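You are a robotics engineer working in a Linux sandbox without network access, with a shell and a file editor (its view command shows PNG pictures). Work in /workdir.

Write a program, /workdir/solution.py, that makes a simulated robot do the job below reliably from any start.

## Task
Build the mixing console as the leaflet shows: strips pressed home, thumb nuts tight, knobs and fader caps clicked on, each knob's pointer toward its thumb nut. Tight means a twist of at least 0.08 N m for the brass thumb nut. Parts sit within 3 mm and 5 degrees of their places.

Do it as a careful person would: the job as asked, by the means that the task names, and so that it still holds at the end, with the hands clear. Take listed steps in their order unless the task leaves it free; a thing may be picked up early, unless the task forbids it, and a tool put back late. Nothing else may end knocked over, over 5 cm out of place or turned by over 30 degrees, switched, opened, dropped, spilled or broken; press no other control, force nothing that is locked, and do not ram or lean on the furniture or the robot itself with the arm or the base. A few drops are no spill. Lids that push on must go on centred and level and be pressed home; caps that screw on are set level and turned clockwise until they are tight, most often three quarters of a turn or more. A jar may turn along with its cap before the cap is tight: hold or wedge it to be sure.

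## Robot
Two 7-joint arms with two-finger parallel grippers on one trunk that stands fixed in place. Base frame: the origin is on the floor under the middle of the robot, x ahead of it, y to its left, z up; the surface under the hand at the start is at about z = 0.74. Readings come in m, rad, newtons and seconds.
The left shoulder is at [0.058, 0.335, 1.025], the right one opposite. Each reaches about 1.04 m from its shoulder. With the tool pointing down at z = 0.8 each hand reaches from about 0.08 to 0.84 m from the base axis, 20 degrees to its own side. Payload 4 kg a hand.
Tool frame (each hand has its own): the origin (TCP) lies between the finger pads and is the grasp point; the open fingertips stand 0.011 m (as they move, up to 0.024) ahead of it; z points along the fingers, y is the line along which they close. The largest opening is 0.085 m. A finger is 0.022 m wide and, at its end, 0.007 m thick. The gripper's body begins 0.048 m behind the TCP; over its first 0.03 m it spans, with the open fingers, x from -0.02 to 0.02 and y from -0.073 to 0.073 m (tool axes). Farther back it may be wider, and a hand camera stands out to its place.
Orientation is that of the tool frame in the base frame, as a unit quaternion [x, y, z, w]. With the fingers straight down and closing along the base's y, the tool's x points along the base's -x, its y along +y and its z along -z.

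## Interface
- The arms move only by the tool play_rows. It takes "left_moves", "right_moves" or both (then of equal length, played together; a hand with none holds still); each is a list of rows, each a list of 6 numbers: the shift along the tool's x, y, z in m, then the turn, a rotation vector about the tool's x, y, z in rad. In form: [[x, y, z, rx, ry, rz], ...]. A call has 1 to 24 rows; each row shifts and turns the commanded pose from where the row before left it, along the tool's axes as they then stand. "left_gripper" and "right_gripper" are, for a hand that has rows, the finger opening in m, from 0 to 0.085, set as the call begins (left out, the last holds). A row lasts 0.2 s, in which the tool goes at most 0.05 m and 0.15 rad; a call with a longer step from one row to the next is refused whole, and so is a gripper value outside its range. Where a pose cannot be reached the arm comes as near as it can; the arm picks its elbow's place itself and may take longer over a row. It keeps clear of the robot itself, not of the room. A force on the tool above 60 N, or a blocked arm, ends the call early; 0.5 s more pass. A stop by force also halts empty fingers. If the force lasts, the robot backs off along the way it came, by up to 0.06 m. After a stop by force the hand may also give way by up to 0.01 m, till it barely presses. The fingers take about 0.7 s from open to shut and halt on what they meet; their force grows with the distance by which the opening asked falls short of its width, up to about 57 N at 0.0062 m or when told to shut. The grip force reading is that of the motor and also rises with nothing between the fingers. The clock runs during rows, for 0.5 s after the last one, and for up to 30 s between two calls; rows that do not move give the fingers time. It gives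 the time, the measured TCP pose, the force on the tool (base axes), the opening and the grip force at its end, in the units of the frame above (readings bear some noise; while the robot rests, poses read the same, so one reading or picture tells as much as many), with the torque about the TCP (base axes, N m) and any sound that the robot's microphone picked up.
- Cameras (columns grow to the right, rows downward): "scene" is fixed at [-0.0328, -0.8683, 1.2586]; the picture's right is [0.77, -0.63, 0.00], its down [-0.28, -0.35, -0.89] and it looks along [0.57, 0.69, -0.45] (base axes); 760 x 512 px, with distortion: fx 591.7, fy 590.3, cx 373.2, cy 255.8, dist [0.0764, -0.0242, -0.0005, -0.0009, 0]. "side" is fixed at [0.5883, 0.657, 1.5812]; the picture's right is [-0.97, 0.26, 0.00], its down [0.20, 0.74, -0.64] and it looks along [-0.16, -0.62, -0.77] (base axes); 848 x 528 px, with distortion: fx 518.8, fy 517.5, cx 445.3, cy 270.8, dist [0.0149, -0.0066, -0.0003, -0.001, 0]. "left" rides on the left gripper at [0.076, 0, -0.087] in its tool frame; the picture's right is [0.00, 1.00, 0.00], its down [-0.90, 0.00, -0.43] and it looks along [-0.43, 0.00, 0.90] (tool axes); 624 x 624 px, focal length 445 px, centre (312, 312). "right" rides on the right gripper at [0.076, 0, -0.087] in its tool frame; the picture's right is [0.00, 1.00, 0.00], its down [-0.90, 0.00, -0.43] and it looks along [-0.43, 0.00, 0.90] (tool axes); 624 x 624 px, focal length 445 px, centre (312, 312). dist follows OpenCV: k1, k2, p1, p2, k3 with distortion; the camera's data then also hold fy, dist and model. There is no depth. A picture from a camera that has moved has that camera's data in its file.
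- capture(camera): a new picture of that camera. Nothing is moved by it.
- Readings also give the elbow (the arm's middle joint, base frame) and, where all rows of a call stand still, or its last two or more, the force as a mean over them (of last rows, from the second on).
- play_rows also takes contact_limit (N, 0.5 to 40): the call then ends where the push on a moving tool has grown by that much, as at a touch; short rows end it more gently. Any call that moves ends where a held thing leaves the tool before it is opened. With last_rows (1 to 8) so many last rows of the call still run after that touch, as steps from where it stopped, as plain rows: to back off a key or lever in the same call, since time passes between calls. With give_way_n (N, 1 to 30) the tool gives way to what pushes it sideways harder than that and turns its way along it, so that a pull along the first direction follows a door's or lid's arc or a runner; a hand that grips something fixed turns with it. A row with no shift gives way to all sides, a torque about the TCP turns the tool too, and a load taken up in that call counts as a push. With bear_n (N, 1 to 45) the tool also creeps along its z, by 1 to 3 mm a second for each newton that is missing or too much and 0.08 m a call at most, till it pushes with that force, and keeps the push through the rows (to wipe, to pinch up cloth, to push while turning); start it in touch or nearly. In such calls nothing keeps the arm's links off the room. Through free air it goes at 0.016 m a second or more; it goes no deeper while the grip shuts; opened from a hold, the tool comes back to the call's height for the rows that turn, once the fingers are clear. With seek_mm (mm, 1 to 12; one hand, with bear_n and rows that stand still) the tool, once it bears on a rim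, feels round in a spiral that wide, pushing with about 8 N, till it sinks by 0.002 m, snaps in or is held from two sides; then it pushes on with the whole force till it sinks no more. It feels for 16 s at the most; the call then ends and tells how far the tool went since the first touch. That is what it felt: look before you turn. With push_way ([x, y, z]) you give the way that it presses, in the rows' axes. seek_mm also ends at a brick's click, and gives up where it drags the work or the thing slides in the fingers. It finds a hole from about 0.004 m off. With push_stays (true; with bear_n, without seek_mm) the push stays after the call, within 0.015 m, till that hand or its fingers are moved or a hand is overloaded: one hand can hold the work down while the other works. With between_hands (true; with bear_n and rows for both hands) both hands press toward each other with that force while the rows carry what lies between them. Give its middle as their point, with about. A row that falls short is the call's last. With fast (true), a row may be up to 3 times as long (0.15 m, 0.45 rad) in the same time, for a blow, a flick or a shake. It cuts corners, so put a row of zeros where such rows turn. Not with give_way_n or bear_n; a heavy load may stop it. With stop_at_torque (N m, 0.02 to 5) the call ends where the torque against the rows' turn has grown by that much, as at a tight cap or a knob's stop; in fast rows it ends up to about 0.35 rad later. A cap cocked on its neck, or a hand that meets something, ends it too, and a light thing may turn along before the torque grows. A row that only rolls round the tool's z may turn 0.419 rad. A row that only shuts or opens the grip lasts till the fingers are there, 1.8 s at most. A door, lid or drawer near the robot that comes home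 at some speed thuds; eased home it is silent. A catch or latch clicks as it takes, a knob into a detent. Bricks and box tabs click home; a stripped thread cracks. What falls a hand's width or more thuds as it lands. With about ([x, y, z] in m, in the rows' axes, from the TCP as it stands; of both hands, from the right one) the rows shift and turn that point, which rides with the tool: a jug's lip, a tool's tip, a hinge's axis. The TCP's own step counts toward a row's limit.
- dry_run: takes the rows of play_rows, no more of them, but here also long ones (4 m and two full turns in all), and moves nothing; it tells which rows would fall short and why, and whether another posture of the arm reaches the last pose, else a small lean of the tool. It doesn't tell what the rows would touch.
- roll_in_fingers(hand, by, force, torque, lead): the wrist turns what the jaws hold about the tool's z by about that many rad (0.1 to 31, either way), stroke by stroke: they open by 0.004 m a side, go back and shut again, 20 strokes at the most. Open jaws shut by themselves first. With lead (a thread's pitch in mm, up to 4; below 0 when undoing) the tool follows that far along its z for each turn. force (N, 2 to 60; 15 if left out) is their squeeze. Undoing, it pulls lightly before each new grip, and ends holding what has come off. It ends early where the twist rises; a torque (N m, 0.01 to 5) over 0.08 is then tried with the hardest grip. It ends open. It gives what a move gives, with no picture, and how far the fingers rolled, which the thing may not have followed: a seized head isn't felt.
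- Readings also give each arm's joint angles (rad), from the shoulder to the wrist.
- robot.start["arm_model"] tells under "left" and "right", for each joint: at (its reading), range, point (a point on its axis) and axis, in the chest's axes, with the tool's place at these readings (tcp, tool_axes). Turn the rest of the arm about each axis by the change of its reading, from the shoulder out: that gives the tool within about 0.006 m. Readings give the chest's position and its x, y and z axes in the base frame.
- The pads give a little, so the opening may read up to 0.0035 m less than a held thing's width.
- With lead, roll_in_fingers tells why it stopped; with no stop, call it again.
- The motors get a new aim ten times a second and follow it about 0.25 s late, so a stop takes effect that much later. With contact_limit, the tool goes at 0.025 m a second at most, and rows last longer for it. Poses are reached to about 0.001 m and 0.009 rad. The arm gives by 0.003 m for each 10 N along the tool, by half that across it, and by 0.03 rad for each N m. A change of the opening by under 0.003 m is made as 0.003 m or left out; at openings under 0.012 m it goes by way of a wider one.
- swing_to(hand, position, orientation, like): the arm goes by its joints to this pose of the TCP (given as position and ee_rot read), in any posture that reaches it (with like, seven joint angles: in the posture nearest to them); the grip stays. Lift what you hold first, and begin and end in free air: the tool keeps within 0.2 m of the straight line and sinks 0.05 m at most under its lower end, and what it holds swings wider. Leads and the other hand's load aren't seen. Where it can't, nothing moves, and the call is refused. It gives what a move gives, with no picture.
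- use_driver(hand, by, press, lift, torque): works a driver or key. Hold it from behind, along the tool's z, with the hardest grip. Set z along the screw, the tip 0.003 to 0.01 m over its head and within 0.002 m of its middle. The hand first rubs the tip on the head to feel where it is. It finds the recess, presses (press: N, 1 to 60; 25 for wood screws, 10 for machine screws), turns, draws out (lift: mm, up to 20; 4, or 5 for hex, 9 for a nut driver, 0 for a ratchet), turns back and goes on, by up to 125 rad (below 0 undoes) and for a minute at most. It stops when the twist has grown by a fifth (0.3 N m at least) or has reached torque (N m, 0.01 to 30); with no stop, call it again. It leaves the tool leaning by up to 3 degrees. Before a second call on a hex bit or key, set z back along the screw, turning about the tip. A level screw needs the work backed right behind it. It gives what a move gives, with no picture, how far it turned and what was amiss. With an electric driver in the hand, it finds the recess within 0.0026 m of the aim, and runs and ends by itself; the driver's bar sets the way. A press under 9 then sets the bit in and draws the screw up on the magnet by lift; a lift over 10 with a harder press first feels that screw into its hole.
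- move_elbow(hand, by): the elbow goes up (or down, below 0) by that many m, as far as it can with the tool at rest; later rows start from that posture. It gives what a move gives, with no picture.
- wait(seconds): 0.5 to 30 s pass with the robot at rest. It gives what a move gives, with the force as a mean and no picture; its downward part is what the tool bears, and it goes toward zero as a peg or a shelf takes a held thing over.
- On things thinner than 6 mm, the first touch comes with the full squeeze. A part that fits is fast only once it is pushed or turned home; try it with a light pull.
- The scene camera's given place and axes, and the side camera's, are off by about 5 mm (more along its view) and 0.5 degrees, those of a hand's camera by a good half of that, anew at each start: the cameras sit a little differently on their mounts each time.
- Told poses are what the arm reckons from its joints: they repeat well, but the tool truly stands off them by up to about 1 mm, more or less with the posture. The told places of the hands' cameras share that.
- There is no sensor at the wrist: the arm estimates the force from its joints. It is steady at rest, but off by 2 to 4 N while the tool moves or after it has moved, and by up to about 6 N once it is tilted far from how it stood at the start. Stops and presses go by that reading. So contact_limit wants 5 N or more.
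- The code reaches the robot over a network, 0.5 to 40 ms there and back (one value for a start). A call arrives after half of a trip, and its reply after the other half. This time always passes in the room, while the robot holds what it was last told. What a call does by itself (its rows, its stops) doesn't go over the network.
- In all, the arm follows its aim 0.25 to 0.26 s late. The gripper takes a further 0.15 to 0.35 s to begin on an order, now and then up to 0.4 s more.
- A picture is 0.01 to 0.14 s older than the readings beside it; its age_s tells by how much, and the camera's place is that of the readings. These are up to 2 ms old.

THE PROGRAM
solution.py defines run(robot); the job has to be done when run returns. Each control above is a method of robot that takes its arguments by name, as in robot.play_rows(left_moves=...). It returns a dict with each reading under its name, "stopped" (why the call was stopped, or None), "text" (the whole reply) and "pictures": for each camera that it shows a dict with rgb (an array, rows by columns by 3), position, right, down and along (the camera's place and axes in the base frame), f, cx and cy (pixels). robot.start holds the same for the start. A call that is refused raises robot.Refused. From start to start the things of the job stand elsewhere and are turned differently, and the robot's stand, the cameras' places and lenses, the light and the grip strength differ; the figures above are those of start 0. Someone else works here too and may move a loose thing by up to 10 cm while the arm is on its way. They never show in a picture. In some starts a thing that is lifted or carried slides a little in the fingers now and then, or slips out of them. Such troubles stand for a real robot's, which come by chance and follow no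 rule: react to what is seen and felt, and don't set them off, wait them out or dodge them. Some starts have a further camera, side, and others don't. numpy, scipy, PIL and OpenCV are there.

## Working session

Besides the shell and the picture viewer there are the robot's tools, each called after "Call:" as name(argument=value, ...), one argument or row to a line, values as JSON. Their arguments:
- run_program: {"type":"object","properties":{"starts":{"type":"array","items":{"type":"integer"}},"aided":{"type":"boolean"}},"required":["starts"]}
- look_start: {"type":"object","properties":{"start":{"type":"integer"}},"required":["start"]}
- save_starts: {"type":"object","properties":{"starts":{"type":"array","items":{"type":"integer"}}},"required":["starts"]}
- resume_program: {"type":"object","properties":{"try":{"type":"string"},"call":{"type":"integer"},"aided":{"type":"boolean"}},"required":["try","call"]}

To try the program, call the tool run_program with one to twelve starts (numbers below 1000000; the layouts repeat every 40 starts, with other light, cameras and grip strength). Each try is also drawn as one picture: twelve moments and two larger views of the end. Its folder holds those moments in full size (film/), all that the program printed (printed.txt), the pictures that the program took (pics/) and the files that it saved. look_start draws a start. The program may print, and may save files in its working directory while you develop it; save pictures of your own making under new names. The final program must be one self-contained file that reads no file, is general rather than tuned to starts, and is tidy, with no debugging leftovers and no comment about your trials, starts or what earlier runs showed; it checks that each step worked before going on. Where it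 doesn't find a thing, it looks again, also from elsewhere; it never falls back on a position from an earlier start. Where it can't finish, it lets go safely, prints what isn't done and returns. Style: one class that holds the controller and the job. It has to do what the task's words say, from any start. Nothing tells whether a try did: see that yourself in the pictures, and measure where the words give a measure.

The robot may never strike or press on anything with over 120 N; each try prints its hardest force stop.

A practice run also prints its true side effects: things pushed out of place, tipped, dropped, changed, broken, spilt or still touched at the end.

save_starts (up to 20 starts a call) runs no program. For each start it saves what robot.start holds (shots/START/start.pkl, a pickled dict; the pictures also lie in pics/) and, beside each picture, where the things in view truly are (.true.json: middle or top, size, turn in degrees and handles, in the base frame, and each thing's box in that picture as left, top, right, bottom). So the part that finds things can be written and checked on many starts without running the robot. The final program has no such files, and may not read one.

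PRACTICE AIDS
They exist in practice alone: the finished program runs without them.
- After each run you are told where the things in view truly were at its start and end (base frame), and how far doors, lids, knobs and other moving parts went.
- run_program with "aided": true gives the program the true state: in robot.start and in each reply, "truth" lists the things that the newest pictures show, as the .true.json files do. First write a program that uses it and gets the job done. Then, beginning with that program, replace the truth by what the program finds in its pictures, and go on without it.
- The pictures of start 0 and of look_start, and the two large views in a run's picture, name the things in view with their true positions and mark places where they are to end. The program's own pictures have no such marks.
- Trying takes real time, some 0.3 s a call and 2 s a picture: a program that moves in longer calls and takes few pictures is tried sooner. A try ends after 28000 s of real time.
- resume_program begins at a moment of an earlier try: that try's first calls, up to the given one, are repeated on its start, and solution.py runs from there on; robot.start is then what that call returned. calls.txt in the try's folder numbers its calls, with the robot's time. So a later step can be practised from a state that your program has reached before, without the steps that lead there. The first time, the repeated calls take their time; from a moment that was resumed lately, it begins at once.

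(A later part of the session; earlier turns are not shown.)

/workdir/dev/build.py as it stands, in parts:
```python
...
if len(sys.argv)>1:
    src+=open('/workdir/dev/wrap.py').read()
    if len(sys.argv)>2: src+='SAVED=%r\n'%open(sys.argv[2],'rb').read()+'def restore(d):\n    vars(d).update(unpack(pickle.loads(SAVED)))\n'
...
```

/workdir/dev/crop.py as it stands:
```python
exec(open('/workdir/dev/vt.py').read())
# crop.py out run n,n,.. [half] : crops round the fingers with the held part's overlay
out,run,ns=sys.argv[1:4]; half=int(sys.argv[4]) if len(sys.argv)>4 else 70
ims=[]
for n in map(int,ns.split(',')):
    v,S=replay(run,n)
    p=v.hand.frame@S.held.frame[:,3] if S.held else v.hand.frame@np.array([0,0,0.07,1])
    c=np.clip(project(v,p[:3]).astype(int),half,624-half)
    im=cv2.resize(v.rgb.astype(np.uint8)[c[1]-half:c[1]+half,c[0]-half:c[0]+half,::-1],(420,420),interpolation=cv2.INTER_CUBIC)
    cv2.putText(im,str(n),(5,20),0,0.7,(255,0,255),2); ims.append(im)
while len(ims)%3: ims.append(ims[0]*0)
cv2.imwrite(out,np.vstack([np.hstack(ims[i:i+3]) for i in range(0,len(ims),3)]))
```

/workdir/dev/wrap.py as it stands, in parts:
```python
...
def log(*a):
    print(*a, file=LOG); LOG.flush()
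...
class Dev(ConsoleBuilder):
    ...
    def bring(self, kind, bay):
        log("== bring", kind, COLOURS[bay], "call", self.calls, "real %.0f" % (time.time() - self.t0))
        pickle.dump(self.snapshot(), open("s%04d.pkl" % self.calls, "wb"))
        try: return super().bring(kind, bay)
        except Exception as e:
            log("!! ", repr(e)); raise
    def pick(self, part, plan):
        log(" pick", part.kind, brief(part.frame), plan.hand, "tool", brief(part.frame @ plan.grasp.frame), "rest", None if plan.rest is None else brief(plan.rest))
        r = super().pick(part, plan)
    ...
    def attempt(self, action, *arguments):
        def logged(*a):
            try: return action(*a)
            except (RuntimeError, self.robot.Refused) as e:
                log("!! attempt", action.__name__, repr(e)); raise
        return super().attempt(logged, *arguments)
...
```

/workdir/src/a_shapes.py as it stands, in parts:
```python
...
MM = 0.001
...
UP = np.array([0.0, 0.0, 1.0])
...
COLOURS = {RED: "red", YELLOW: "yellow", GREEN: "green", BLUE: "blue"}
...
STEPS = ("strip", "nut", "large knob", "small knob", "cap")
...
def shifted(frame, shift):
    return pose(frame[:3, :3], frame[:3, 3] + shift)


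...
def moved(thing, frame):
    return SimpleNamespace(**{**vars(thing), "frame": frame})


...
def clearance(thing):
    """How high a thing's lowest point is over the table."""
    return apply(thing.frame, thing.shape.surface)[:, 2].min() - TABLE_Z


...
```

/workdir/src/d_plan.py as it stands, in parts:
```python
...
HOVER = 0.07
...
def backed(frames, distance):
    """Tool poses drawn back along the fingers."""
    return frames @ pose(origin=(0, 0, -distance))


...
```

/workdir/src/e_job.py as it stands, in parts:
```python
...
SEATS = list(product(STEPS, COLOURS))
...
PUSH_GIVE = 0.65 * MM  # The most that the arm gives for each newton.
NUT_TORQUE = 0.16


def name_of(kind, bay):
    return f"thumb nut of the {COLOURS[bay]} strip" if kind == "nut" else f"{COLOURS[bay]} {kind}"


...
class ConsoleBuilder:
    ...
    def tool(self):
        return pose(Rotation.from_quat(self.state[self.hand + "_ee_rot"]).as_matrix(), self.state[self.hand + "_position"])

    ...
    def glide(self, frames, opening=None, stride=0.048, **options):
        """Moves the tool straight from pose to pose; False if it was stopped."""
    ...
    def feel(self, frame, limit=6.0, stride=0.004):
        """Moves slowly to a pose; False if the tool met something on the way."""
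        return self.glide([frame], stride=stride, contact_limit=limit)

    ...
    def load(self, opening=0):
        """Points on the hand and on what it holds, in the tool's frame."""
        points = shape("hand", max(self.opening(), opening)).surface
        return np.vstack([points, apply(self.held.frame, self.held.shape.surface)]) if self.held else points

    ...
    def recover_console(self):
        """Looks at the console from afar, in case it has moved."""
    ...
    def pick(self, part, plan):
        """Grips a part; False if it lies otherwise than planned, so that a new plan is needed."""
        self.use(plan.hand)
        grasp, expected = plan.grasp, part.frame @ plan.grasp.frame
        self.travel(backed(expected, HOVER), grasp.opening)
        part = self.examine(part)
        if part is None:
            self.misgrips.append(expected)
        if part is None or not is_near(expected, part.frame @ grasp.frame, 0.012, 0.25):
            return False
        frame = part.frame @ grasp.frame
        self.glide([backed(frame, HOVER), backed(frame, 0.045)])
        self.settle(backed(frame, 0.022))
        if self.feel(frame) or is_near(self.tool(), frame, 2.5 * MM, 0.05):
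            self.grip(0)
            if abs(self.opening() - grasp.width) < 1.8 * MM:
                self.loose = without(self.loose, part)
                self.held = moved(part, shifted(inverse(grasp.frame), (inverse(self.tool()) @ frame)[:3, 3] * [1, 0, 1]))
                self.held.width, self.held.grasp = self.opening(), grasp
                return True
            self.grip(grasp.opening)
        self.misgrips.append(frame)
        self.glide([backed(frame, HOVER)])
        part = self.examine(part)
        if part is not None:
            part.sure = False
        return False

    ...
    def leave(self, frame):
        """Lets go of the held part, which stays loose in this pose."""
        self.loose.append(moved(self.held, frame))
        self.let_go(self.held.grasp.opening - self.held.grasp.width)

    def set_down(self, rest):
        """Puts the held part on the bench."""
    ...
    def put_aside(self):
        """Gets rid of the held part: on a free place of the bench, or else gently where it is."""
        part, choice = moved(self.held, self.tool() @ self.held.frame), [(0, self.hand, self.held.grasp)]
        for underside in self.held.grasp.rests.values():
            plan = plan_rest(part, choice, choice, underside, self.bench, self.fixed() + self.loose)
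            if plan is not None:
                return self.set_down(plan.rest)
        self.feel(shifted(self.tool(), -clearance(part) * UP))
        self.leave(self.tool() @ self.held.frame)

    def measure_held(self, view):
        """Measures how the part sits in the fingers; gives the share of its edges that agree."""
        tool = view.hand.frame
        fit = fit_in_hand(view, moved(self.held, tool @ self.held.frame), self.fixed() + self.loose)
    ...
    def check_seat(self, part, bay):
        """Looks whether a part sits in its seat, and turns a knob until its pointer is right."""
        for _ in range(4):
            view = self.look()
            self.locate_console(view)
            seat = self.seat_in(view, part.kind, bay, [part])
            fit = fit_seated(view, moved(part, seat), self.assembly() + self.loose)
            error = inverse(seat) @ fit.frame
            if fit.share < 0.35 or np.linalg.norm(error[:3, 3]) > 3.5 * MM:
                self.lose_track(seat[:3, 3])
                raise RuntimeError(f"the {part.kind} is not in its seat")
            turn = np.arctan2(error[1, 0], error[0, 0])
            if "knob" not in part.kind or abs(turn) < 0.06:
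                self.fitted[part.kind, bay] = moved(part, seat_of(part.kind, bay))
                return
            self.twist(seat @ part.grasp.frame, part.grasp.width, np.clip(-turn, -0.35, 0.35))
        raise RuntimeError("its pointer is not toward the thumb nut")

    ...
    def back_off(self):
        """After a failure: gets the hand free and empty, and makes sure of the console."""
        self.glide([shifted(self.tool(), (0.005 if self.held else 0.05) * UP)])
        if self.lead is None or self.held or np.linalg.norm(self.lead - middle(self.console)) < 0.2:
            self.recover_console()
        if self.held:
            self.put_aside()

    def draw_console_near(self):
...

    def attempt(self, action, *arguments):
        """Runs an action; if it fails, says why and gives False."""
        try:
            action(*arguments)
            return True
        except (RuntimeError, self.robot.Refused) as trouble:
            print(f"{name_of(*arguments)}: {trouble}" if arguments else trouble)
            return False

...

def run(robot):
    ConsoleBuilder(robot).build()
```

```bash
cd /workdir; awk '/== bring large knob blue/{f=1} /== bring small knob red/{f=0} f' runs/025_start32/log.txt | cut -c1-200; python3 - <<'E'
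import pickle,glob
f=sorted(glob.glob('/workdir/runs/025_start32/v*.pkl'))[-1]
d=pickle.load(open(f,'rb')); print(d['by']); 
for t in d['truth'][:30]: print(t)
E
```

```text
== bring large knob blue call 343 real 1595
 pick large knob [714.1 108.6 740.0|-114.0 t0.0] left tool [714.1 108.6 767.9|126.0 t0.0] rest None
   c344 t1194 r n19  [470.6 -599.3 981.4|179.1 t0.3] w29.6 [ 1.6 -1.4 -0.4] q-0.5,0.5,0.1 r-0.61/-0.55 
   c345 t1198 l n15  [717.0 108.7 839.2|126.1 t0.1] w33.6 [-0.6 -0.2  0.7] q0.3,1.2,-0.2 r0.56/0.61 
   c346 PIC v058 examine
      fit large knob [-0.3 -0.1  0.   0.   0.  34.7] 150 0.93
  examine [714.6 108.9 740.0|-115.0 t0.0]
   c347 t1200 l n2  [714.6 108.9 813.4|125.2 t0.1] w33.6 [ 0.3 -0.5  1.4] q0.3,1.2,-0.2 r0.56/0.62 
   c348 t1201 l n1  [713.9 109.6 788.4|124.7 t0.1] w33.6 [-1.1 -0.8 -0.6] q0.3,1.2,-0.2 r0.57/0.63 
   c349 t1202 l n1  [715.2 108.6 789.0|125.2 t0.1] w33.6 [ 0.2 -0.6  0.8] q0.3,1.2,-0.2 r0.56/0.62 
   c350 t1202 l n1  [714.0 108.8 789.4|124.8 t0.4] w33.6 [1.  0.3 0.4] q0.3,1.2,-0.2 r0.57/0.63 
   c351 t1204 l n6 L [714.5 109.3 767.3|124.8 t0.3] w33.6 [-0.5  0.   0.9] q0.3,1.2,-0.2 r0.57/0.63 
   c352 t1205 l n1  [714.5 109.3 767.4|125.3 t0.3] w21.6 [ 0.1 -0.2 -0.1] q0.3,1.2,-0.2 r0.56/0.62 
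   c353 t1206 l n3 L [714.8 109.1 787.7|125.3 t0.3] w21.6 [ 0.  -2.5 -1.3] q0.3,1.2,-0.2 r0.56/0.62 
   c354 t1211 l n19  [498.6 139.4 851.5|-118.8 t0.2] w21.6 [-0.7 -2.3  1.9] q0.6,0.6,0.3 r-1.29/-1.49 
   c355 t1212 l n2 L [498.3 137.6 839.7|-118.4 t0.4] w21.6 [ 0.6 -0.9  0.7] q0.6,0.6,0.3 r-1.29/-1.50 
   c356 PIC v059 aim
      fit console [-0.9 -1.1 -0.7  0.  -0.  -1.5] 783 0.75
      fit large knob [ 0.4 -1.3  0.  -0.  -0.  -3.8] 71 0.84
      fit strip [-0.2  0.2  0.  -0.   0.  -0.1] 101 0.88
  aim ('[498.4 135.7 822.7|-118.8 t0.0]', 'held', '[0.7 -1.3 27.4|-120.2 t0.0]')
   c357 t1214 l n1  [498.8 135.7 836.1|-118.9 t0.6] w21.6 [ 0.5 -0.6  0.1] q0.6,0.7,0.3 r-1.28/-1.48 
   c358 t1214 l n1  [498.0 134.5 835.8|-118.8 t0.3] w21.6 [ 1.1 -1.2 -0.5] q0.6,0.6,0.3 r-1.30/-1.50 
   c359 t1215 l n1  [498.9 136.7 836.4|-118.9 t0.3] w21.6 [-0.9  0.1 -1.1] q0.6,0.6,0.3 r-1.28/-1.48 
   c360 t1216 l n4 L [498.5 135.7 823.4|-118.9 t0.3] w21.6 [-1.2 -0.1  4.7] q0.6,0.7,0.3 r-1.28/-1.49 
   c361 t1217 l n1  [498.6 135.6 823.3|-118.9 t0.3] w21.6 [-3.   0.6 10.8] q0.6,0.7,0.3 r-1.28/-1.49 
   c362 t1218 l n1  [498.6 135.6 823.3|-118.9 t0.4] w21.6 [-3.6  0.6 16.3] q0.6,0.7,0.3 r-1.28/-1.49 
   c363 t1219 l n1  [498.5 135.6 823.2|-118.8 t0.5] w21.6 [-3.5  1.1 21.1] q0.6,0.7,0.3 r-1.28/-1.50 
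   c364 t1219 l n1  [498.4 135.6 823.1|-118.8 t0.7] w21.6 [-3.3  0.7 26. ] q0.6,0.7,0.3 r-1.28/-1.49 
   c365 t1220 l n1  [498.1 135.7 821.5|-118.8 t0.6] w21.6 [-4.1 -0.2 26.9] q0.6,0.7,0.3 r-1.28/-1.49 ['heard: snap']
   c366 t1221 l n1  [498.3 135.6 821.3|-118.8 t0.5] w21.6 [-1.8 -0.6  8.2] q0.6,0.7,0.3 r-1.28/-1.50 
   c367 t1222 l n1  [498.2 135.7 821.3|-118.8 t0.5] w30.4 [-0.6  0.   0. ] q0.6,0.7,0.3 r-1.28/-1.50 
   c368 t1223 l n1  [497.1 135.9 863.3|-118.8 t0.3] w30.4 [ 0.9 -0.7 -1.6] q0.6,0.6,0.3 r-1.30/-1.50 
   c369 PIC v060 check_seat
      fit console [ 0.1 -0.2 -0.   0.  -0.   0.7] 1323 0.79
      fit strip [-0.2  0.2  0.  -0.   0.   0.5] 208 0.92
      fit large knob [  0.   -0.4  -0.1  -0.    0.  -39.7] 125 0.97
check_seat
{'name': 'console frame', 'centre': [0.464, 0.086, 0.772], 'size': [0.252, 0.209, 0.064], 'yaw': 1.0, 'tilt': 0, 'foot_top_z': [0.74, 0.804]}
{'name': 'red channel strip', 'centre': [0.374, 0.092, 0.783], 'size': [0.041, 0.18, 0.065], 'yaw': 1.0, 'tilt': 0, 'foot_top_z': [0.75, 0.815]}
{'name': 'yellow channel strip', 'centre': [0.416, 0.093, 0.783], 'size': [0.041, 0.18, 0.065], 'yaw': 2.0, 'tilt': 0, 'foot_top_z': [0.75, 0.815]}
{'name': 'green channel strip', 'centre': [0.458, 0.094, 0.783], 'size': [0.041, 0.18, 0.065], 'yaw': 2.0, 'tilt': 0, 'foot_top_z': [0.75, 0.815]}
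{'name': 'blue channel strip', 'centre': [0.5, 0.095, 0.783], 'size': [0.041, 0.18, 0.065], 'yaw': 2.0, 'tilt': 0, 'foot_top_z': [0.75, 0.815]}
{'name': 'brass thumb nut', 'centre': [0.372, 0.168, 0.801], 'size': [0.021, 0.02, 0.015], 'yaw': -175.0, 'tilt': 0, 'foot_top_z': [0.793, 0.808]}
{'name': 'brass thumb nut', 'centre': [0.498, 0.171, 0.801], 'size': [0.021, 0.02, 0.015], 'yaw': 106.0, 'tilt': 0, 'foot_top_z': [0.793, 0.808]}
{'name': 'brass thumb nut', 'centre': [0.456, 0.17, 0.801], 'size': [0.021, 0.02, 0.015], 'yaw': 122.0, 'tilt': 0, 'foot_top_z': [0.793, 0.808]}
{'name': 'brass thumb nut', 'centre': [0.414, 0.169, 0.801], 'size': [0.021, 0.02, 0.015], 'yaw': 11.0, 'tilt': 0, 'foot_top_z': [0.793, 0.808]}
{'name': 'large red knob', 'centre': [0.373, 0.133, 0.804], 'size': [0.022, 0.021, 0.018], 'yaw': 2.0, 'tilt': 0, 'foot_top_z': [0.795, 0.813]}
{'name': 'large yellow knob', 'centre': [0.415, 0.134, 0.804], 'size': [0.022, 0.021, 0.018], 'yaw': 1.0, 'tilt': 0, 'foot_top_z': [0.795, 0.813]}
{'name': 'large green knob', 'centre': [0.457, 0.135, 0.804], 'size': [0.022, 0.021, 0.018], 'yaw': 1.0, 'tilt': 0, 'foot_top_z': [0.795, 0.813]}
{'name': 'large blue knob', 'centre': [0.499, 0.136, 0.804], 'size': [0.022, 0.021, 0.018], 'yaw': -2.0, 'tilt': 0, 'foot_top_z': [0.795, 0.813]}
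{'name': 'small red knob', 'centre': [0.374, 0.101, 0.804], 'size': [0.016, 0.015, 0.018], 'yaw': 3.0, 'tilt': 0, 'foot_top_z': [0.795, 0.813]}
{'name': 'small yellow knob', 'centre': [0.416, 0.102, 0.804], 'size': [0.016, 0.015, 0.018], 'yaw': 3.0, 'tilt': 0, 'foot_top_z': [0.795, 0.813]}
{'name': 'small green knob', 'centre': [0.458, 0.103, 0.804], 'size': [0.016, 0.015, 0.018], 'yaw': 0.0, 'tilt': 0, 'foot_top_z': [0.795, 0.813]}
```

```bash
cd /workdir; awk '/c276 t/{f=1} /c334 t/{f=0} f' runs/025_start38/log.txt | cut -c1-170 | grep -v "look_at\|take_in"; python3 - <<'E'
import pickle,glob
for n in (45,49,50,54,55,59,60,61,65):
    d=pickle.load(open(f'/workdir/runs/025_start38/v{n:03d}.pkl','rb'))
    print(n,[(t['centre'],t['yaw'],t['tilt']) for t in d['truth'] if 'nut' in t['name'] and t['centre'][2]<0.77])
E
python3 dev/crop.py /tmp/c.png 025_start38 49,50,54,55,59,60,61,65 130
```

```text
   c276 t984 l n24  [484.7 102.6 873.6|-155.1 t34.3] w32.5 [ 1.6  0.6 -3.3] q-0.1,0.6,-0.4 r0.01/0.22 
   c277 t986 l n10  [489.1 118.3 815.9|-89.9 t44.9] w32.5 [-0.5  1.  -0.1] q-0.2,0.8,-0.2 r-0.66/-0.58 
   c278 PIC v049 examine
      fit nut [-0.3 -1.1 -0.  -0.  -0.   0. ] 61 0.86
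  examine [488.8 55.6 755.0|0.0 t0.0]
   c279 t988 l n2  [489.1 103.3 798.3|-89.9 t44.8] w32.5 [ 0.7  1.9 -2.1] q-0.2,0.9,-0.2 r-0.63/-0.53 
   c280 t989 l n1  [488.6 87.5 782.1|-90.4 t45.2] w32.5 [ 0.8  1.3 -1.4] q-0.1,0.9,-0.3 r-0.59/-0.50 
   c281 t990 l n1  [489.0 87.7 782.2|-89.9 t44.8] w32.5 [ 0.7  1.7 -1.7] q-0.1,0.9,-0.3 r-0.58/-0.49 
   c282 t991 l n6 L [489.1 71.1 766.7|-90.0 t44.8] w32.5 [ 1.3  3.1 -3.7] q-0.1,0.9,-0.3 r-0.55/-0.46 
   c283 t993 l n1  [491.0 75.5 770.5|-89.5 t45.2] w0.0 [ 0.6  5.3 -0.8] q-0.1,0.9,-0.3 r-0.55/-0.46 ['stopped in row 1 (left hand): the held thing left the tool; the comm
   c284 t994 l n1  [490.9 75.6 770.3|-89.5 t45.2] w31.9 [ 0.8  2.7 -3.4] q-0.1,0.9,-0.3 r-0.55/-0.45 
   c285 t995 l n2  [489.2 121.8 815.8|-89.8 t44.7] w31.9 [ 0.1  2.4 -2.5] q-0.2,0.8,-0.2 r-0.66/-0.57 
   c286 PIC v050 examine
      fit nut [-0.   0.5 -0.  -0.   0.  -0. ] 60 0.85
  examine [490.5 54.3 755.0|0.0 t0.0]
 REPLAN
 INSPECT nut None [490.5 54.3 755.0|0.0 t0.0] False 0.00
   c287 t998 l n8  [490.3 54.0 847.8|-92.5 t0.3] w85.3 [ 1.   0.4 -3. ] q0.8,0.7,0.5 r-1.79/-2.10 
   c289 t1002 l n18  [490.1 54.0 847.8|146.5 t0.3] w85.3 [ 1.2 -0.3 -2. ] q0.5,0.7,-0.1 r-0.05/0.00 
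   c291 t1006 l n18  [473.5 65.0 845.8|26.5 t11.5] w85.3 [ 2.1  0.5 -3.1] q0.1,0.6,-0.6 r1.54/2.11 
 inspected [('nut', None, '[490.5 51.6 755.0|0.0 t0.0]')]
 pick nut [490.5 51.6 755.0|0.0 t0.0] left tool [490.5 67.8 766.4|90.0 t45.0] rest [447.4 193.0 750.2|160.0 t90.0]
   c293 t1026 l n12  [491.1 117.0 815.5|89.8 t44.9] w31.9 [-1.3  1.9 -0.8] q-0.6,1.1,-1.0 r1.53/2.56 
   c294 PIC v054 examine
      fit nut [ 0.  -1.1  0.   0.   0.   0. ] 87 0.83
  examine [490.5 53.0 755.0|0.0 t0.0]
   c295 t1028 l n2  [491.2 101.7 798.2|90.3 t44.8] w31.9 [ 1.9  2.8 -1.1] q-0.6,1.1,-0.9 r1.52/2.61 
   c296 t1028 l n1  [490.1 84.5 782.1|89.8 t45.2] w31.9 [-1.5  1.7 -2.7] q-0.5,1.1,-0.9 r1.52/2.64 
   c297 t1029 l n1  [490.0 84.7 781.7|90.2 t44.7] w31.9 [-0.2  1.3 -3.1] q-0.5,1.1,-0.9 r1.51/2.64 
   c298 t1030 l n1  [491.5 84.4 781.8|89.8 t45.1] w31.9 [-0.1  1.4 -1. ] q-0.5,1.2,-0.9 r1.52/2.64 
   c299 t1031 l n6 L [490.0 69.7 766.9|90.2 t45.3] w31.9 [ 0.1  3.1 -1.6] q-0.5,1.2,-0.9 r1.51/2.69 
   c300 t1033 l n1  [491.2 71.6 768.2|90.2 t45.3] w17.0 [-0.5  5.1  0.9] q-0.5,1.2,-0.9 r1.51/2.69 
   c301 t1034 l n1  [491.1 71.8 768.3|90.2 t45.3] w32.5 [ 1.1  2.2 -2.2] q-0.5,1.2,-0.9 r1.51/2.69 
   c302 t1035 l n2  [489.0 116.8 815.0|90.1 t45.1] w32.5 [ 0.1  2.7 -2.8] q-0.6,1.1,-1.0 r1.51/2.56 
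   c303 PIC v055 examine
      fit nut [-0.  -1.1  0.   0.   0.  -0. ] 91 0.88
  examine [487.3 53.4 755.0|0.0 t0.0]
 REPLAN
 INSPECT nut None [487.3 53.4 755.0|0.0 t0.0] False 0.00
   c304 t1039 l n12  [471.0 63.7 844.1|25.6 t11.7] w84.9 [ 2.1  0.6 -1. ] q0.1,0.6,-0.6 r1.51/2.10 
   c306 t1043 l n18  [486.8 53.4 848.2|146.8 t0.1] w84.9 [ 0.4  1.2 -1.3] q0.5,0.7,-0.1 r-0.07/-0.00 
   c308 t1047 l n18  [487.2 53.0 848.1|-92.9 t0.2] w84.9 [ 2.   0.5 -3.7] q0.8,0.7,0.4 r-1.81/-2.10 
 inspected [('nut', None, '[487.2 51.5 755.0|0.0 t0.0]')]
 pick nut [487.2 51.5 755.0|0.0 t0.0] left tool [487.2 67.6 766.4|-90.0 t45.0] rest [597.4 168.0 750.2|160.0 t90.0]
   c310 t1067 l n8  [486.3 116.9 815.8|-89.7 t44.6] w32.5 [-0.2  2.1 -1.4] q-0.2,0.8,-0.3 r-0.69/-0.58 
   c311 PIC v059 examine
      fit nut [ 0.2  0.3 -0.  -0.   0.  -0. ] 62 0.87
  examine [486.9 54.2 755.0|0.0 t0.0]
   c312 t1068 l n2  [488.2 102.6 797.9|-90.3 t44.9] w32.5 [-0.6  0.3 -1.6] q-0.2,0.9,-0.3 r-0.64/-0.52 
   c313 t1069 l n1  [486.7 86.0 782.3|-89.8 t45.4] w32.5 [ 0.4  0.7 -2.1] q-0.2,0.9,-0.3 r-0.60/-0.48 
   c314 t1070 l n1  [486.2 86.9 782.1|-90.2 t44.8] w32.5 [ 2.   0.2 -1.9] q-0.2,0.9,-0.3 r-0.62/-0.50 
   c315 t1071 l n1  [487.8 85.2 783.1|-89.8 t45.2] w32.5 [ 2.1 -1.5 -2. ] q-0.2,0.9,-0.3 r-0.60/-0.48 
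   c316 t1072 l n6 L [486.2 70.9 765.1|-89.9 t44.8] w32.5 [ 1.5  2.7 -2.9] q-0.1,1.0,-0.3 r-0.58/-0.46 
   c317 t1074 l n1  [486.8 70.9 765.9|-89.9 t44.9] w20.1 [-0.6  3.1 -2.7] q-0.1,1.0,-0.3 r-0.58/-0.46 
   c318 t1075 l n3 L [486.5 71.0 786.4|-89.9 t44.8] w20.1 [-0.3  0.2 -2.9] q-0.1,0.9,-0.3 r-0.64/-0.52 
   c319 t1079 l n16  [593.9 157.2 793.4|-110.2 t44.9] w20.1 [ 0.4 -1.7 -2.5] q1.1,1.2,0.8 r-1.86/-2.33 
   c320 t1080 l n1  [593.8 157.4 776.2|-110.1 t45.3] w20.1 [ 0.7 -2.7 -2.5] q1.1,1.2,0.8 r-1.88/-2.36 
   c321 t1081 l n7 L [593.8 157.6 770.7|-110.1 t45.1] w20.1 [ 0.8 -2.3 -3.3] q1.1,1.2,0.8 r-1.88/-2.36 ['stopped in row 6 (left hand): the force on the tool changed by as
   c322 t1083 l n1  [593.8 157.6 770.7|-110.1 t45.1] w31.6 [ 0.8 -2.2 -3.7] q1.1,1.2,0.8 r-1.88/-2.36 
   c323 t1083 l n1  [582.8 128.3 802.6|-110.1 t45.1] w31.6 [ 2.3 -2.3 -3.5] q1.1,1.2,0.8 r-1.89/-2.33 
 pick nut [597.4 168.0 750.2|160.0 t90.0] left tool [606.5 192.8 766.4|-110.0 t45.0] rest [525.0 125.0 740.0|-40.0 t0.0]
   c324 t1087 l n15  [623.0 239.0 815.3|-110.0 t45.4] w31.6 [-0.7  1.1 -2.6] q-0.2,1.1,0.1 r-0.79/-0.83 
   c325 PIC v060 examine
      fit nut [ 0.1  0.4  0.   0.  -0.   0. ] 116 0.92
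  examine [595.3 173.6 750.2|160.2 t90.0]
   c326 t1089 l n2  [615.4 229.1 798.9|-109.8 t44.8] w31.6 [-1.2  2.6 -2.5] q-0.1,1.1,0.1 r-0.76/-0.80 
   c327 t1089 l n1  [609.5 212.8 781.4|-109.9 t45.0] w31.6 [-0.2  1.4 -2.1] q-0.1,1.2,0.1 r-0.76/-0.80 
   c328 t1090 l n1  [609.4 212.6 781.3|-109.9 t45.2] w31.6 [-0.1  1.7 -0.9] q-0.1,1.2,0.1 r-0.75/-0.78 
   c329 t1092 l n6 L [604.3 197.9 766.0|-110.4 t44.9] w31.6 [-1.8  2.3 -3.6] q-0.1,1.2,0.1 r-0.74/-0.77 
   c330 t1093 l n1  [604.6 198.6 766.7|-110.0 t44.8] w0.0 [-0.3  1.1  0. ] q-0.1,1.2,0.1 r-0.74/-0.77 
   c331 t1094 l n1  [604.2 198.5 766.2|-110.0 t44.8] w31.9 [-0.8  0.4 -1.7] q-0.1,1.2,0.1 r-0.74/-0.77 
   c332 t1095 l n2  [621.2 245.2 816.2|-110.0 t44.7] w31.9 [ 1.3  1.3 -1.1] q-0.2,1.1,0.1 r-0.79/-0.82 
   c333 PIC v061 examine
      fit nut [-1.4 -3.6  0.   0.  -0.   0. ] 90 0.70
  examine [589.7 165.0 750.2|161.2 t90.0]
 REPLAN
 INSPECT nut None [589.7 165.0 750.2|161.2 t90.0] False 0.00
45 [([0.489, 0.051, 0.747], -81.0, 180)]
49 [([0.489, 0.051, 0.747], -81.0, 180)]
50 [([0.491, 0.05, 0.747], -73.0, 180)]
54 [([0.491, 0.05, 0.747], -73.0, 180)]
55 [([0.487, 0.051, 0.747], -56.0, 180)]
59 [([0.487, 0.051, 0.747], -56.0, 180)]
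60 [([0.597, 0.176, 0.75], -20.0, 90)]
61 [([0.592, 0.167, 0.75], -8.0, 90)]
65 [([0.592, 0.167, 0.75], -8.0, 90)]
```

View /tmp/c.png

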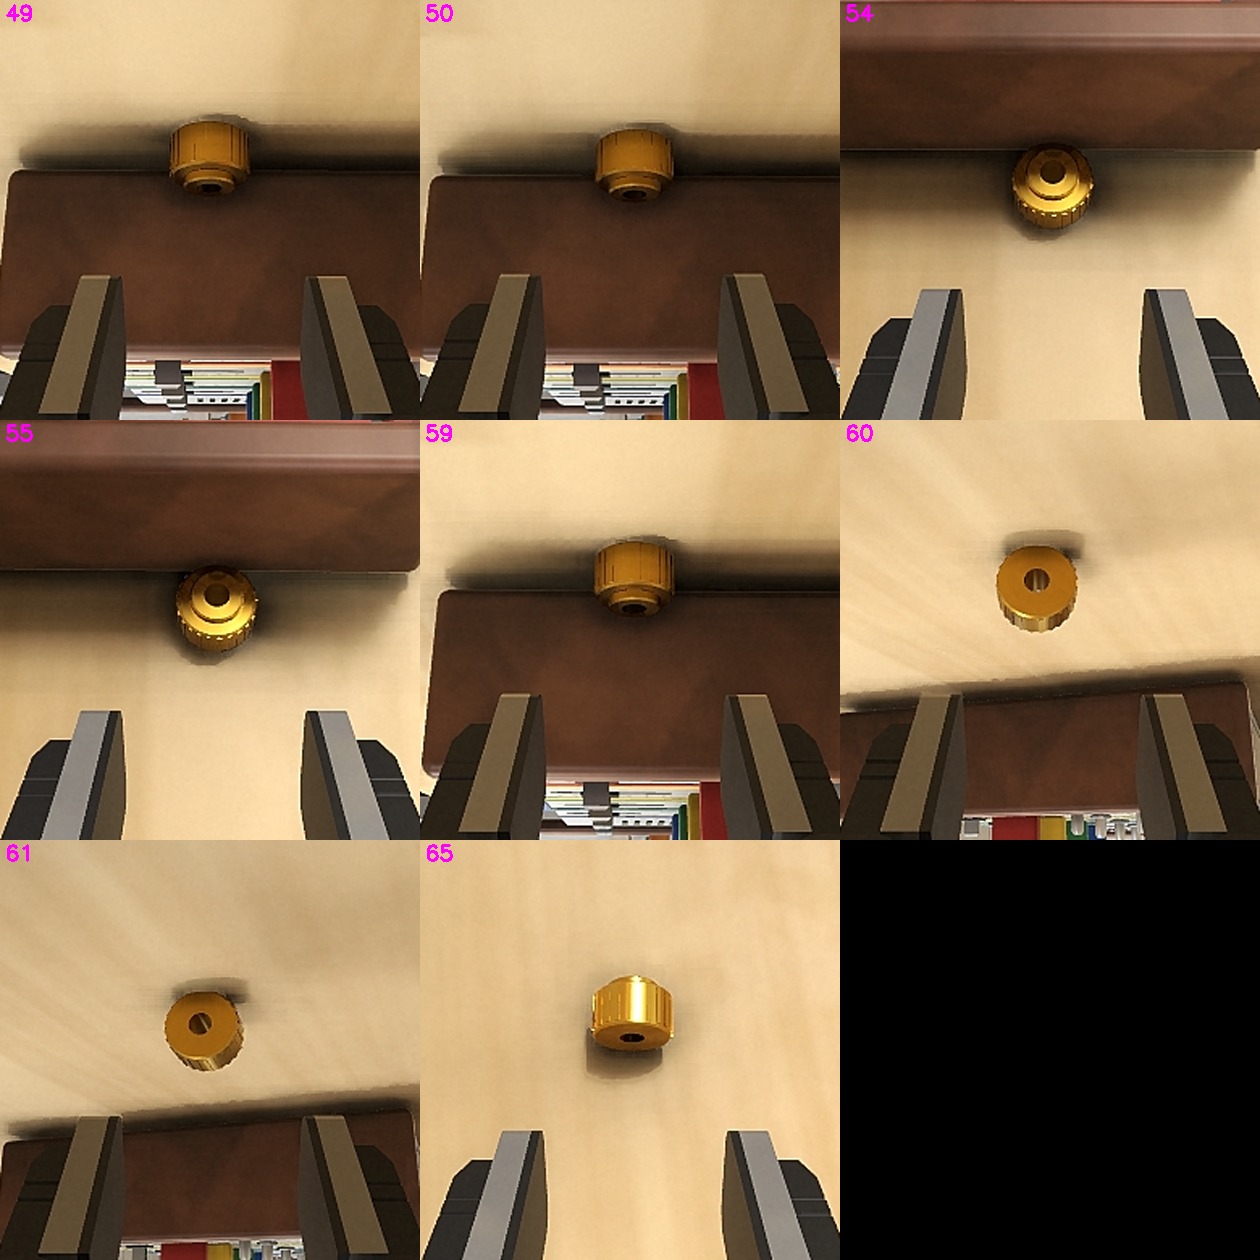

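```bash
cd /workdir; cat > dev/t24.py <<'E'
exec(open('/workdir/dev/vt.py').read())
import re,collections
stat=collections.defaultdict(lambda:[0,0,0]); P=[]
for run in sys.argv[1:]:
    T=open(run+'/log.txt').read()
    for b in T.split('\n pick ')[1:]:
        m=re.match(r'(.*?) \[\S+ \S+ (\S+)\|\S+ t(\S+)\] (\w+) tool \[.*?t(\S+)\]',b)
        kind,z,t,h,tt=m.groups(); post='lie' if float(t)>45 else 'inv' if 750<float(z)<762 and kind!='strip' else 'up' if float(z)<745 or kind=='strip' else 'deck'
        k=('strip' if kind=='strip' else 'part',post,int(round(float(tt)/15)*15)); stat[k][0]+=1
        head=b.split('== bring')[0].split('INSPECT')[0]
        if 'REPLAN' in head: stat[k][1 if head.split('REPLAN')[0].count('PIC')>1 else 2]+=1
    for b in T.split('== bring ')[1:]:
        name=b.split(' call')[0]
        if 'knob' not in name: continue
        for n,fits in re.findall(r'PIC v(\d+) check_seat\n((?:      fit.*\n)+)',b):
            d=load(f'{run}/v{int(n):03d}.pkl')
            if not d['truth']: continue
            size,_,col=name.split(); tr={t['name']:t for t in d['truth']}
            k=tr.get(f'{size} {col} knob'); c=tr.get('console frame')
            if k and c:
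                e=(k['yaw']-c['yaw']+180)%360-180; me=np.degrees(float(fits.strip().split('\n')[-1].split(']')[0].split()[-1])/1000)
                P.append((me,e,size=='large',col,run,n))
for k in sorted(stat): print(k,'picks %d misgrips %d replans %d'%tuple(stat[k]))
A=np.array([p[:3] for p in P],float)
for big in (1,0):
    a=A[A[:,2]==big]; print(big,len(a),'meas sd %.2f true sd %.2f diff mean %.2f sd %.2f max %.1f'%(a[:,0].std(),a[:,1].std(),(a[:,1]-a[:,0]).mean(),(a[:,1]-a[:,0]).std(),np.abs(a[:,1]-a[:,0]).max()))
for p in P:
    if abs(p[0])>2.2 or abs(p[1])>2.5: print('%.1f'%p[0],*p[1:])
E
python3 dev/t24.py runs/02[01235]_start*/
```

```text
('part', 'deck', 0) picks 3 misgrips 0 replans 0
('part', 'inv', 30) picks 2 misgrips 0 replans 0
('part', 'inv', 45) picks 6 misgrips 2 replans 0
('part', 'lie', 0) picks 2 misgrips 0 replans 0
('part', 'lie', 15) picks 2 misgrips 0 replans 0
('part', 'lie', 30) picks 3 misgrips 0 replans 0
('part', 'lie', 45) picks 14 misgrips 2 replans 0
('part', 'up', 0) picks 624 misgrips 7 replans 26
('part', 'up', 15) picks 91 misgrips 2 replans 10
('part', 'up', 30) picks 2 misgrips 0 replans 0
('part', 'up', 45) picks 3 misgrips 0 replans 1
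('strip', 'lie', 0) picks 13 misgrips 0 replans 0
('strip', 'lie', 15) picks 2 misgrips 0 replans 0
('strip', 'lie', 30) picks 26 misgrips 0 replans 0
('strip', 'lie', 45) picks 29 misgrips 0 replans 1
('strip', 'lie', 60) picks 1 misgrips 0 replans 0
('strip', 'up', 0) picks 148 misgrips 1 replans 1
1 144 meas sd 0.83 true sd 2.72 diff mean 0.04 sd 2.71 max 25.0
0 104 meas sd 0.86 true sd 1.07 diff mean 0.19 sd 0.82 max 2.4
2.0 -23.0 True yellow runs/020_start13/ 081
-4.7 -3.0 True yellow runs/020_start13/ 082
0.9 20.0 True yellow runs/020_start14/ 075
-1.1 -3.0 True blue runs/020_start2/ 063
2.5 2.0 False red runs/023_start18/ 056
1.6 3.0 False yellow runs/023_start24/ 068
3.6 4.0 True yellow runs/025_start29/ 058
1.6 3.0 False yellow runs/025_start29/ 071
-2.3 -3.0 True blue runs/025_start32/ 060
```

```bash
cd /workdir; grep -A6 "PIC v075" runs/020_start14/log.txt | cut -c1-150; python3 - <<'E'
import re,glob
for run in sorted(glob.glob('/workdir/runs/02[01235]_start*/')):
    T=open(run+'/log.txt').read()
    for b in T.split('\n pick ')[1:]:
        head=b.split('== bring')[0].split('INSPECT')[0]
        if 'REPLAN' in head and head.split('REPLAN')[0].count('PIC')>1 and 't0.0] ' in b.split('tool')[0] and 't45' not in b.split('\n')[0]:
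            L=head.split('REPLAN')[0].split('\n')
            print(run[-13:],L[0][:110]); print('\n'.join(l[:135] for l in L[1:] if 'examine ' in l or ' L [' in l or 'stopped' in l or 'w0.0' in l))
E
```

```text
   c414 PIC v075 check_seat
      fit console [-0.1 -0.3 -0.4 -0.   0.   0.1] 1102 0.65
      fit strip [ 0.1 -0.1  0.  -0.   0.  -1.6] 320 0.86
      fit large knob [ 0.3 -0.2 -0.2 -0.   0.  16.1] 151 0.97
 TWIST -18.9
   c415 t1364 r n1  [600.7 46.1 844.9|-85.4 t0.6] w30.0 [-0.1 -0.5  0.2] q0.5,1.0,-0.2 r-0.96/-1.04 
   c416 t1364 r n1  [600.6 45.9 844.6|-86.0 t1.1] w30.0 [-1.  -0.3  0.6] q0.5,1.0,-0.2 r-0.95/-1.03 
/020_start11/ small knob [571.7 437.9 740.0|-159.0 t0.0] left tool [571.7 437.9 768.1|-69.0 t0.0] rest None
  examine [572.1 438.1 740.0|-161.3 t0.0]
   c375 t1377 l n6 L [571.6 438.4 767.7|-71.2 t0.1] w27.0 [2.5 1.4 1.3] q0.0,0.9,0.4 r-1.32/-1.70 
   c376 t1378 l n1  [571.6 438.4 768.7|-71.2 t0.1] w0.0 [2.  1.2 0.7] q0.0,0.9,0.4 r-1.32/-1.70 
  examine None
/020_start13/ large knob [404.8 -224.4 740.0|39.0 t0.0] left tool [404.8 -224.4 767.9|129.0 t0.0] rest None
  examine [404.1 -223.7 740.0|36.1 t0.0]
   c458 t1411 l n6 L [404.0 -223.9 767.7|126.1 t0.5] w33.6 [-2.3 -1.3  2.5] q0.9,1.1,-0.2 r-0.18/-0.08 
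   c459 t1412 l n1  [404.1 -224.0 768.0|126.1 t0.5] w0.0 [-2.1 -0.2  2.7] q0.9,1.1,-0.2 r-0.18/-0.08 
  examine None
/020_start14/ nut [802.6 181.1 740.0|-0.0 t0.0] left tool [797.1 182.6 770.4|165.0 t22.0] rest [700.0 200.0 740.0|-0.0 t0.0]
  examine [801.5 180.6 740.1|0.0 t0.0]
   c170 t280 l n6 L [795.3 182.8 769.7|164.9 t22.2] w32.4 [ 0.9 -0.4 -1.3] q0.0,1.1,-0.4 r-0.20/0.09 
   c171 t282 l n1  [795.3 182.9 769.7|164.9 t22.2] w0.0 [ 0.8 -0.4 -1.3] q0.0,1.1,-0.4 r-0.20/0.09 
  examine None
s/020_start9/ nut [718.9 -275.0 740.0|-0.0 t0.0] right tool [718.9 -275.0 769.7|180.0 t0.0] rest None
  examine [719.0 -276.0 740.1|0.0 t0.0]
   c219 t875 r n6 L [719.5 -275.7 769.5|180.0 t0.4] w32.0 [0.1 0.7 3.1] q0.3,1.1,0.5 r-0.16/0.08 
   c220 t876 r n1  [719.4 -275.6 769.4|180.0 t0.3] w0.0 [-0.1  0.3  2.7] q0.3,1.1,0.5 r-0.17/0.09 
  examine None
/023_start15/ strip [526.6 276.5 740.0|-98.1 t0.0] left tool [503.8 279.8 811.3|171.9 t0.0] rest None
  examine [527.0 276.7 739.8|-98.3 t0.1]
   c79 t157 l n6 L [503.7 280.2 810.6|171.4 t0.6] w21.7 [-1.2 -1.4 -0.2] q0.2,0.6,0.1 r0.13/0.04 
   c80 t159 l n1  [503.9 280.4 811.1|171.4 t0.3] w0.0 [-0.7  0.3 -0.5] q0.2,0.6,0.1 r0.13/0.04 
  examine None
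/023_start18/ nut [646.7 90.1 740.0|-0.0 t0.0] left tool [646.7 90.1 769.7|180.0 t0.0] rest None
  examine [648.4 91.6 740.1|0.0 t0.0]
   c129 t210 l n6 L [648.3 92.1 769.1|-179.8 t0.3] w31.6 [ 2.3 -1.4 -0.8] q0.5,1.1,0.3 r-0.23/-0.39 
   c130 t212 l n1  [648.3 92.1 769.1|-179.8 t0.3] w0.0 [ 2.4 -1.4 -0.7] q0.5,1.1,0.3 r-0.23/-0.39 
  examine None
/023_start21/ nut [509.4 -508.5 740.0|-0.0 t0.0] right tool [509.4 -508.5 769.7|180.0 t0.0] rest None
  examine [509.6 -507.1 740.1|-0.0 t0.0]
   c167 t246 r n6 L [508.9 -506.4 769.0|-179.9 t0.3] w32.4 [ 0.5 -2.8  0.9] q-0.5,0.8,-0.3 r-0.11/-0.36 
   c168 t247 r n1  [508.9 -506.4 769.0|-179.9 t0.3] w0.0 [ 0.5 -2.8  0.9] q-0.5,0.8,-0.3 r-0.11/-0.36 
  examine None
/025_start20/ nut [804.8 459.1 740.0|-0.0 t0.0] left tool [799.3 457.6 770.4|-165.0 t22.0] rest [700.0 325.0 740.0|-20.0 t0.
  examine [804.5 457.7 740.1|0.0 t0.0]
   c234 t540 l n6 L [798.9 456.1 770.4|-165.4 t21.8] w31.6 [-1.6  1.   0.5] q-0.1,1.1,0.1 r-0.05/-0.15 
   c235 t541 l n1  [798.9 456.2 770.4|-165.4 t21.8] w0.0 [-1.4  0.9  0.6] q-0.1,1.1,0.1 r-0.05/-0.15 
  examine None
/025_start34/ large knob [689.8 -116.4 740.0|174.0 t0.0] right tool [689.8 -116.4 767.9|-96.0 t0.0] rest None
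  examine [690.4 -115.7 740.0|172.0 t0.0]
   c367 t1244 r n6 L [689.5 -115.7 767.4|-97.7 t0.3] w33.5 [0.6 1.2 2.3] q0.2,1.1,-0.3 r-0.98/-1.10 
   c368 t1246 r n1  [689.5 -115.6 767.6|-97.7 t0.4] w0.0 [-0.4  1.6  1.4] q0.2,1.1,-0.3 r-0.98/-1.10 
  examine None
/025_start35/ large knob [526.2 -370.6 740.0|-39.0 t0.0] right tool [526.2 -370.6 767.9|-129.0 t0.0] rest None
  examine [526.1 -370.3 740.0|-40.0 t0.0]
   c331 t1202 r n6 L [525.0 -370.4 767.4|-130.3 t0.3] w33.5 [-0.7  0.3  0.1] q-0.2,0.8,-0.2 r-0.78/-0.94 
   c332 t1204 r n1  [525.8 -370.8 767.9|-130.3 t0.3] w0.0 [-1.2  1.  -0.9] q-0.2,0.8,-0.2 r-0.78/-0.94 
  examine None
```

```bash
cd /workdir; cp -r src /workdir/dev/src_025; python3 - <<'E'
p='src/e_job.py'; s=open(p).read()
def rep(a,b):
    global s
    assert s.count(a)==1,a
    s=s.replace(a,b)
rep('''        frame = part.frame @ grasp.frame
        self.glide([backed(frame, HOVER), backed(frame, 0.045)])
''','''        frame = part.frame @ grasp.frame
        if part.kind != "strip" and len(grasp.rests) > 1:
            frame = shifted(frame, OVERREACH * frame[:3, 2] * [1, 1, 0])
        self.glide([backed(frame, HOVER), backed(frame, 0.045)])
''')
rep('''NUT_TORQUE = 0.16
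''','''NUT_TORQUE = 0.16  # N m, twice what counts as tight.
POINTER_SLACK = 0.05  # rad
OVERREACH = 3.5 * MM  # A grasp that turns a small part over is shallow, so the hand aims a little past it.
''')
rep('abs(turn) < 0.06:','abs(turn) < POINTER_SLACK:')
rep('''        """Gets rid of the held part: on a free place of the bench, or else gently where it is."""
''','''        """Puts the held part on a free place of the bench, if there is one."""
''')
rep('''                return self.set_down(plan.rest)
        self.feel(shifted(self.tool(), -clearance(part) * UP))
        self.leave(self.tool() @ self.held.frame)
''','''                return self.set_down(plan.rest)

    def put_down(self):
        """Lowers the held part where it is until it touches, and lets go."""
        self.feel(shifted(self.tool(), -clearance(moved(self.held, self.tool() @ self.held.frame)) * UP))
        self.leave(self.tool() @ self.held.frame)
''')
rep('''        """After a failure: gets the hand free and empty, and makes sure of the console."""''','''        """After a failure: gets the hand free and makes sure of the console."""''')
rep('''            self.recover_console()
        if self.held:
            self.put_aside()
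''','''            self.recover_console()
''')
a=s.index('    def attempt(self, action'); b=s.index('def run(robot)')
s=s[:a]+'''    def attempt(self, action, *seat):
        """Runs an action; if it fails in any way, says why and gives False."""
        try:
            action(*seat)
            return True
        except Exception as trouble:
            print(f"{name_of(*seat)}: {trouble}" if seat else trouble)
            return False

    def fill(self, kind, bay):
        """Tries a few times to fill one seat, and ends with an empty hand."""
        for _ in range(5):
            if not self.attempt(self.bring, kind, bay):
                self.attempt(self.back_off)
            for release in (self.put_aside, self.put_down):
                if self.held:
                    self.attempt(release)
            if self.popped and not self.held:
                self.attempt(self.press_strips)
            if (kind, bay) in self.fitted:
                return

    def build(self):
        """Does the leaflet's steps in their order and says what is left undone."""
        if self.attempt(self.survey) or self.attempt(self.park) and self.attempt(self.survey):
            self.attempt(self.draw_console_near)
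            for kind in STEPS:
                for bay in COLOURS:
                    self.fill(kind, bay)
                if any((kind, bay) not in self.fitted for bay in COLOURS):
                    break
        self.attempt(self.park)
        undone = [name_of(*seat) for seat in SEATS if seat not in self.fitted]
        print("Not done: " + ", ".join(undone) if undone else "The console is built.")


'''+s[b:]
open(p,'w').write(s)
p='dev/wrap.py'; s=open(p).read()
rep('''            except (RuntimeError, self.robot.Refused) as e:
                log("!! attempt", action.__name__, repr(e)); raise''','''            except Exception as e:
                log("!! attempt", action.__name__, repr(e))
                if not isinstance(e, RuntimeError): log(traceback.format_exc())
                raise''')
open(p,'w').write(s)
E
cat src/?_*.py > /tmp/all.py; awk 'length>120{print FILENAME":"FNR": "length": "$0}' src/?_*.py; python3 - <<'E'
import ast,re,collections
s=open('/tmp/all.py').read(); t=ast.parse(s)
names=[n.name for n in ast.walk(t) if isinstance(n,ast.FunctionDef)]
for n in t.body:
    if isinstance(n,ast.Assign): names+=[x.id for x in ast.walk(n.targets[0]) if isinstance(x,ast.Name)]
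    if isinstance(n,(ast.Import,ast.ImportFrom)): names+=[a.asname or a.name for a in n.names]
print([n for n in names if len(re.findall(r'\b'+n+r'\b',s))<2])
E
python3 -m pyflakes /tmp/all.py 2>&1 | head; sed -n 260,268p runs/025_start38/calls.txt | cut -c1-100
```

```text
src/a_shapes.py:103: 128:         solids += [box((62, 108), around(y, 29.8), (53, 55.1), BLACK), box((64.7, 105.2), around(y, 24.4), (55.1, 55.3), WHITE)]
src/b_vision.py:118: 123:     good = (wanted[rows, best] > np.maximum(0.04, 0.1 * np.linalg.norm(expected, axis=1))) & (np.abs(offset) < reach - 0.4)
src/c_find.py:74: 123:         labels = [(colour, place) for colour, place, area in labels if 250e-6 < area * scale_at(view, place) ** 2 < 800e-6]
src/c_find.py:108: 124:             best = score, make_thing("leaflet", None, pose(yawed(yaw) @ rotation([-LEAFLET_LEAN, 0, 0]), plan[row, column]))
src/c_find.py:138: 126:     grid = np.stack(np.meshgrid(place[0] + span, place[1] + span, TABLE_Z + 0.065 + 1.2 * span), -1).reshape(len(span), -1, 3)
src/c_find.py:141: 128:         density = cv2.GaussianBlur(stray_masks(view, others)[colour].astype(np.float32), (0, 0), 5 * MM / scale_at(view, place))
src/c_find.py:200: 121:             if not 4 * MM < blob.thickness * scale_at(view, place) < 30 * MM or np.isin(near, (GREY, DARK)).mean() < 0.1:
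src/c_find.py:276: 124:         regions, fills = filled(np.c_[hit & (paint == WHITE), hit & (paint == BLACK), hit, normal, grounds & ~hit[:, None]])
src/c_find.py:392: 129:     pixels = tuple(np.round(np.clip(project(view, apply(part.frame, part.shape.surface)), 0, view.size - 1)).astype(int).T[::-1])
src/c_find.py:403: 127:         seen = min((part_guesses([view], colour, kinds, other, TABLE_Z, others)[0] for other in places), key=lambda p: p.doubt)
src/c_find.py:441: 124:     return fit_edges([view], [repointed(view, part)], others, [MM, MM, MM, 0, 0, 0.15 * (part.kind != "nut")], (8, 5, 3, 3))
src/d_plan.py:25: 121:     """The arm with its elbow up: where the wrist is, its room from the other arm, and how it bends, twists and rolls."""
src/d_plan.py:45: 124:             & (arm.bend > 0.3) & (arm.bend < 1.93) & (arm.lean > LEAST_LEAN) & (arm.twist < 1.7) & (np.abs(arm.roll) < 2.8))
src/d_plan.py:135: 122:         grasp.rests = {rank: down for rank, down in grasp.rests.items() if (hand @ down).max() < (body @ down).max() - MM}
src/d_plan.py:205: 125:                        + 0.15 * rolling(hand, part.frame @ grasp.frame, rests @ grasp.frame) for cost, hand, grasp in picks])
src/d_plan.py:208: 129:         if totals[pick, rest] < np.inf and all(crowding(rests[rest] @ g.frame, g.opening, others) < 1 for g in (grasp, regrasp)):
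src/d_plan.py:318: 124:             frames = [aloft(hand, shifted(frame, UP * (z - frame[2, 3])), load, floor) for frame, z in zip(frames, heights)]
src/d_plan.py:343: 124:     tools = np.array([backed(seat_of(kind, bay) @ grasps(kind)[0].frame, ENTRY[kind]) for kind in STEPS for bay in COLOURS])
src/d_plan.py:352: 121:     costs = 400 * np.maximum(worst_stretch(frames) - 0.708, 0) + [10 * np.hypot(*s[:2]) + 8 * abs(t) for s, t in motions]
src/e_job.py:7: 122: SEARCH_SPOTS = [(x, y) for y, xs in zip((0.5, 0.17, -0.17, -0.5), [(0.35, 0.6, 0.85), (0.85, 0.6, 0.35)] * 2) for x in xs]
src/e_job.py:60: 123:         return pose(Rotation.from_quat(self.state[self.hand + "_ee_rot"]).as_matrix(), self.state[self.hand + "_position"])
src/e_job.py:137: 121:             route = plan_route(self.hand, self.tool(), goal, self.roll(self.hand), self.load(opening or 0), self.floor(),
src/e_job.py:180: 123:         return self.robot.capture(camera=self.hand)["pictures"][self.hand], make_thing("hand", self.opening(), self.tool())
src/e_job.py:247: 126:         return [kind for kind in PARTS if any(hue(kind, bay) == colour and (kind, bay) not in self.fitted for bay in COLOURS)]
src/e_job.py:273: 121:                 if (self.wanted(blob.colour) and all(np.linalg.norm(blank - blob.place) > 0.015 for blank in self.blanks)
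src/e_job.py:380: 121:                 self.held = moved(part, shifted(inverse(grasp.frame), (inverse(self.tool()) @ frame)[:3, 3] * [1, 0, 1]))
src/e_job.py:541: 121:             text = self.call("roll_in_fingers", hand=self.hand, by=31.0, force=20.0, torque=NUT_TORQUE, lead=1.0)["text"]
['__init__']
python3.13: No module named pyflakes
260 927.5 s capture
261 931.9 s play_rows
262 931.9 s capture
263 936.3 s play_rows
264 936.3 s capture
265 939.1 s play_rows
266 939.1 s capture
267 954.5 s play_rows
268 954.5 s capture
```

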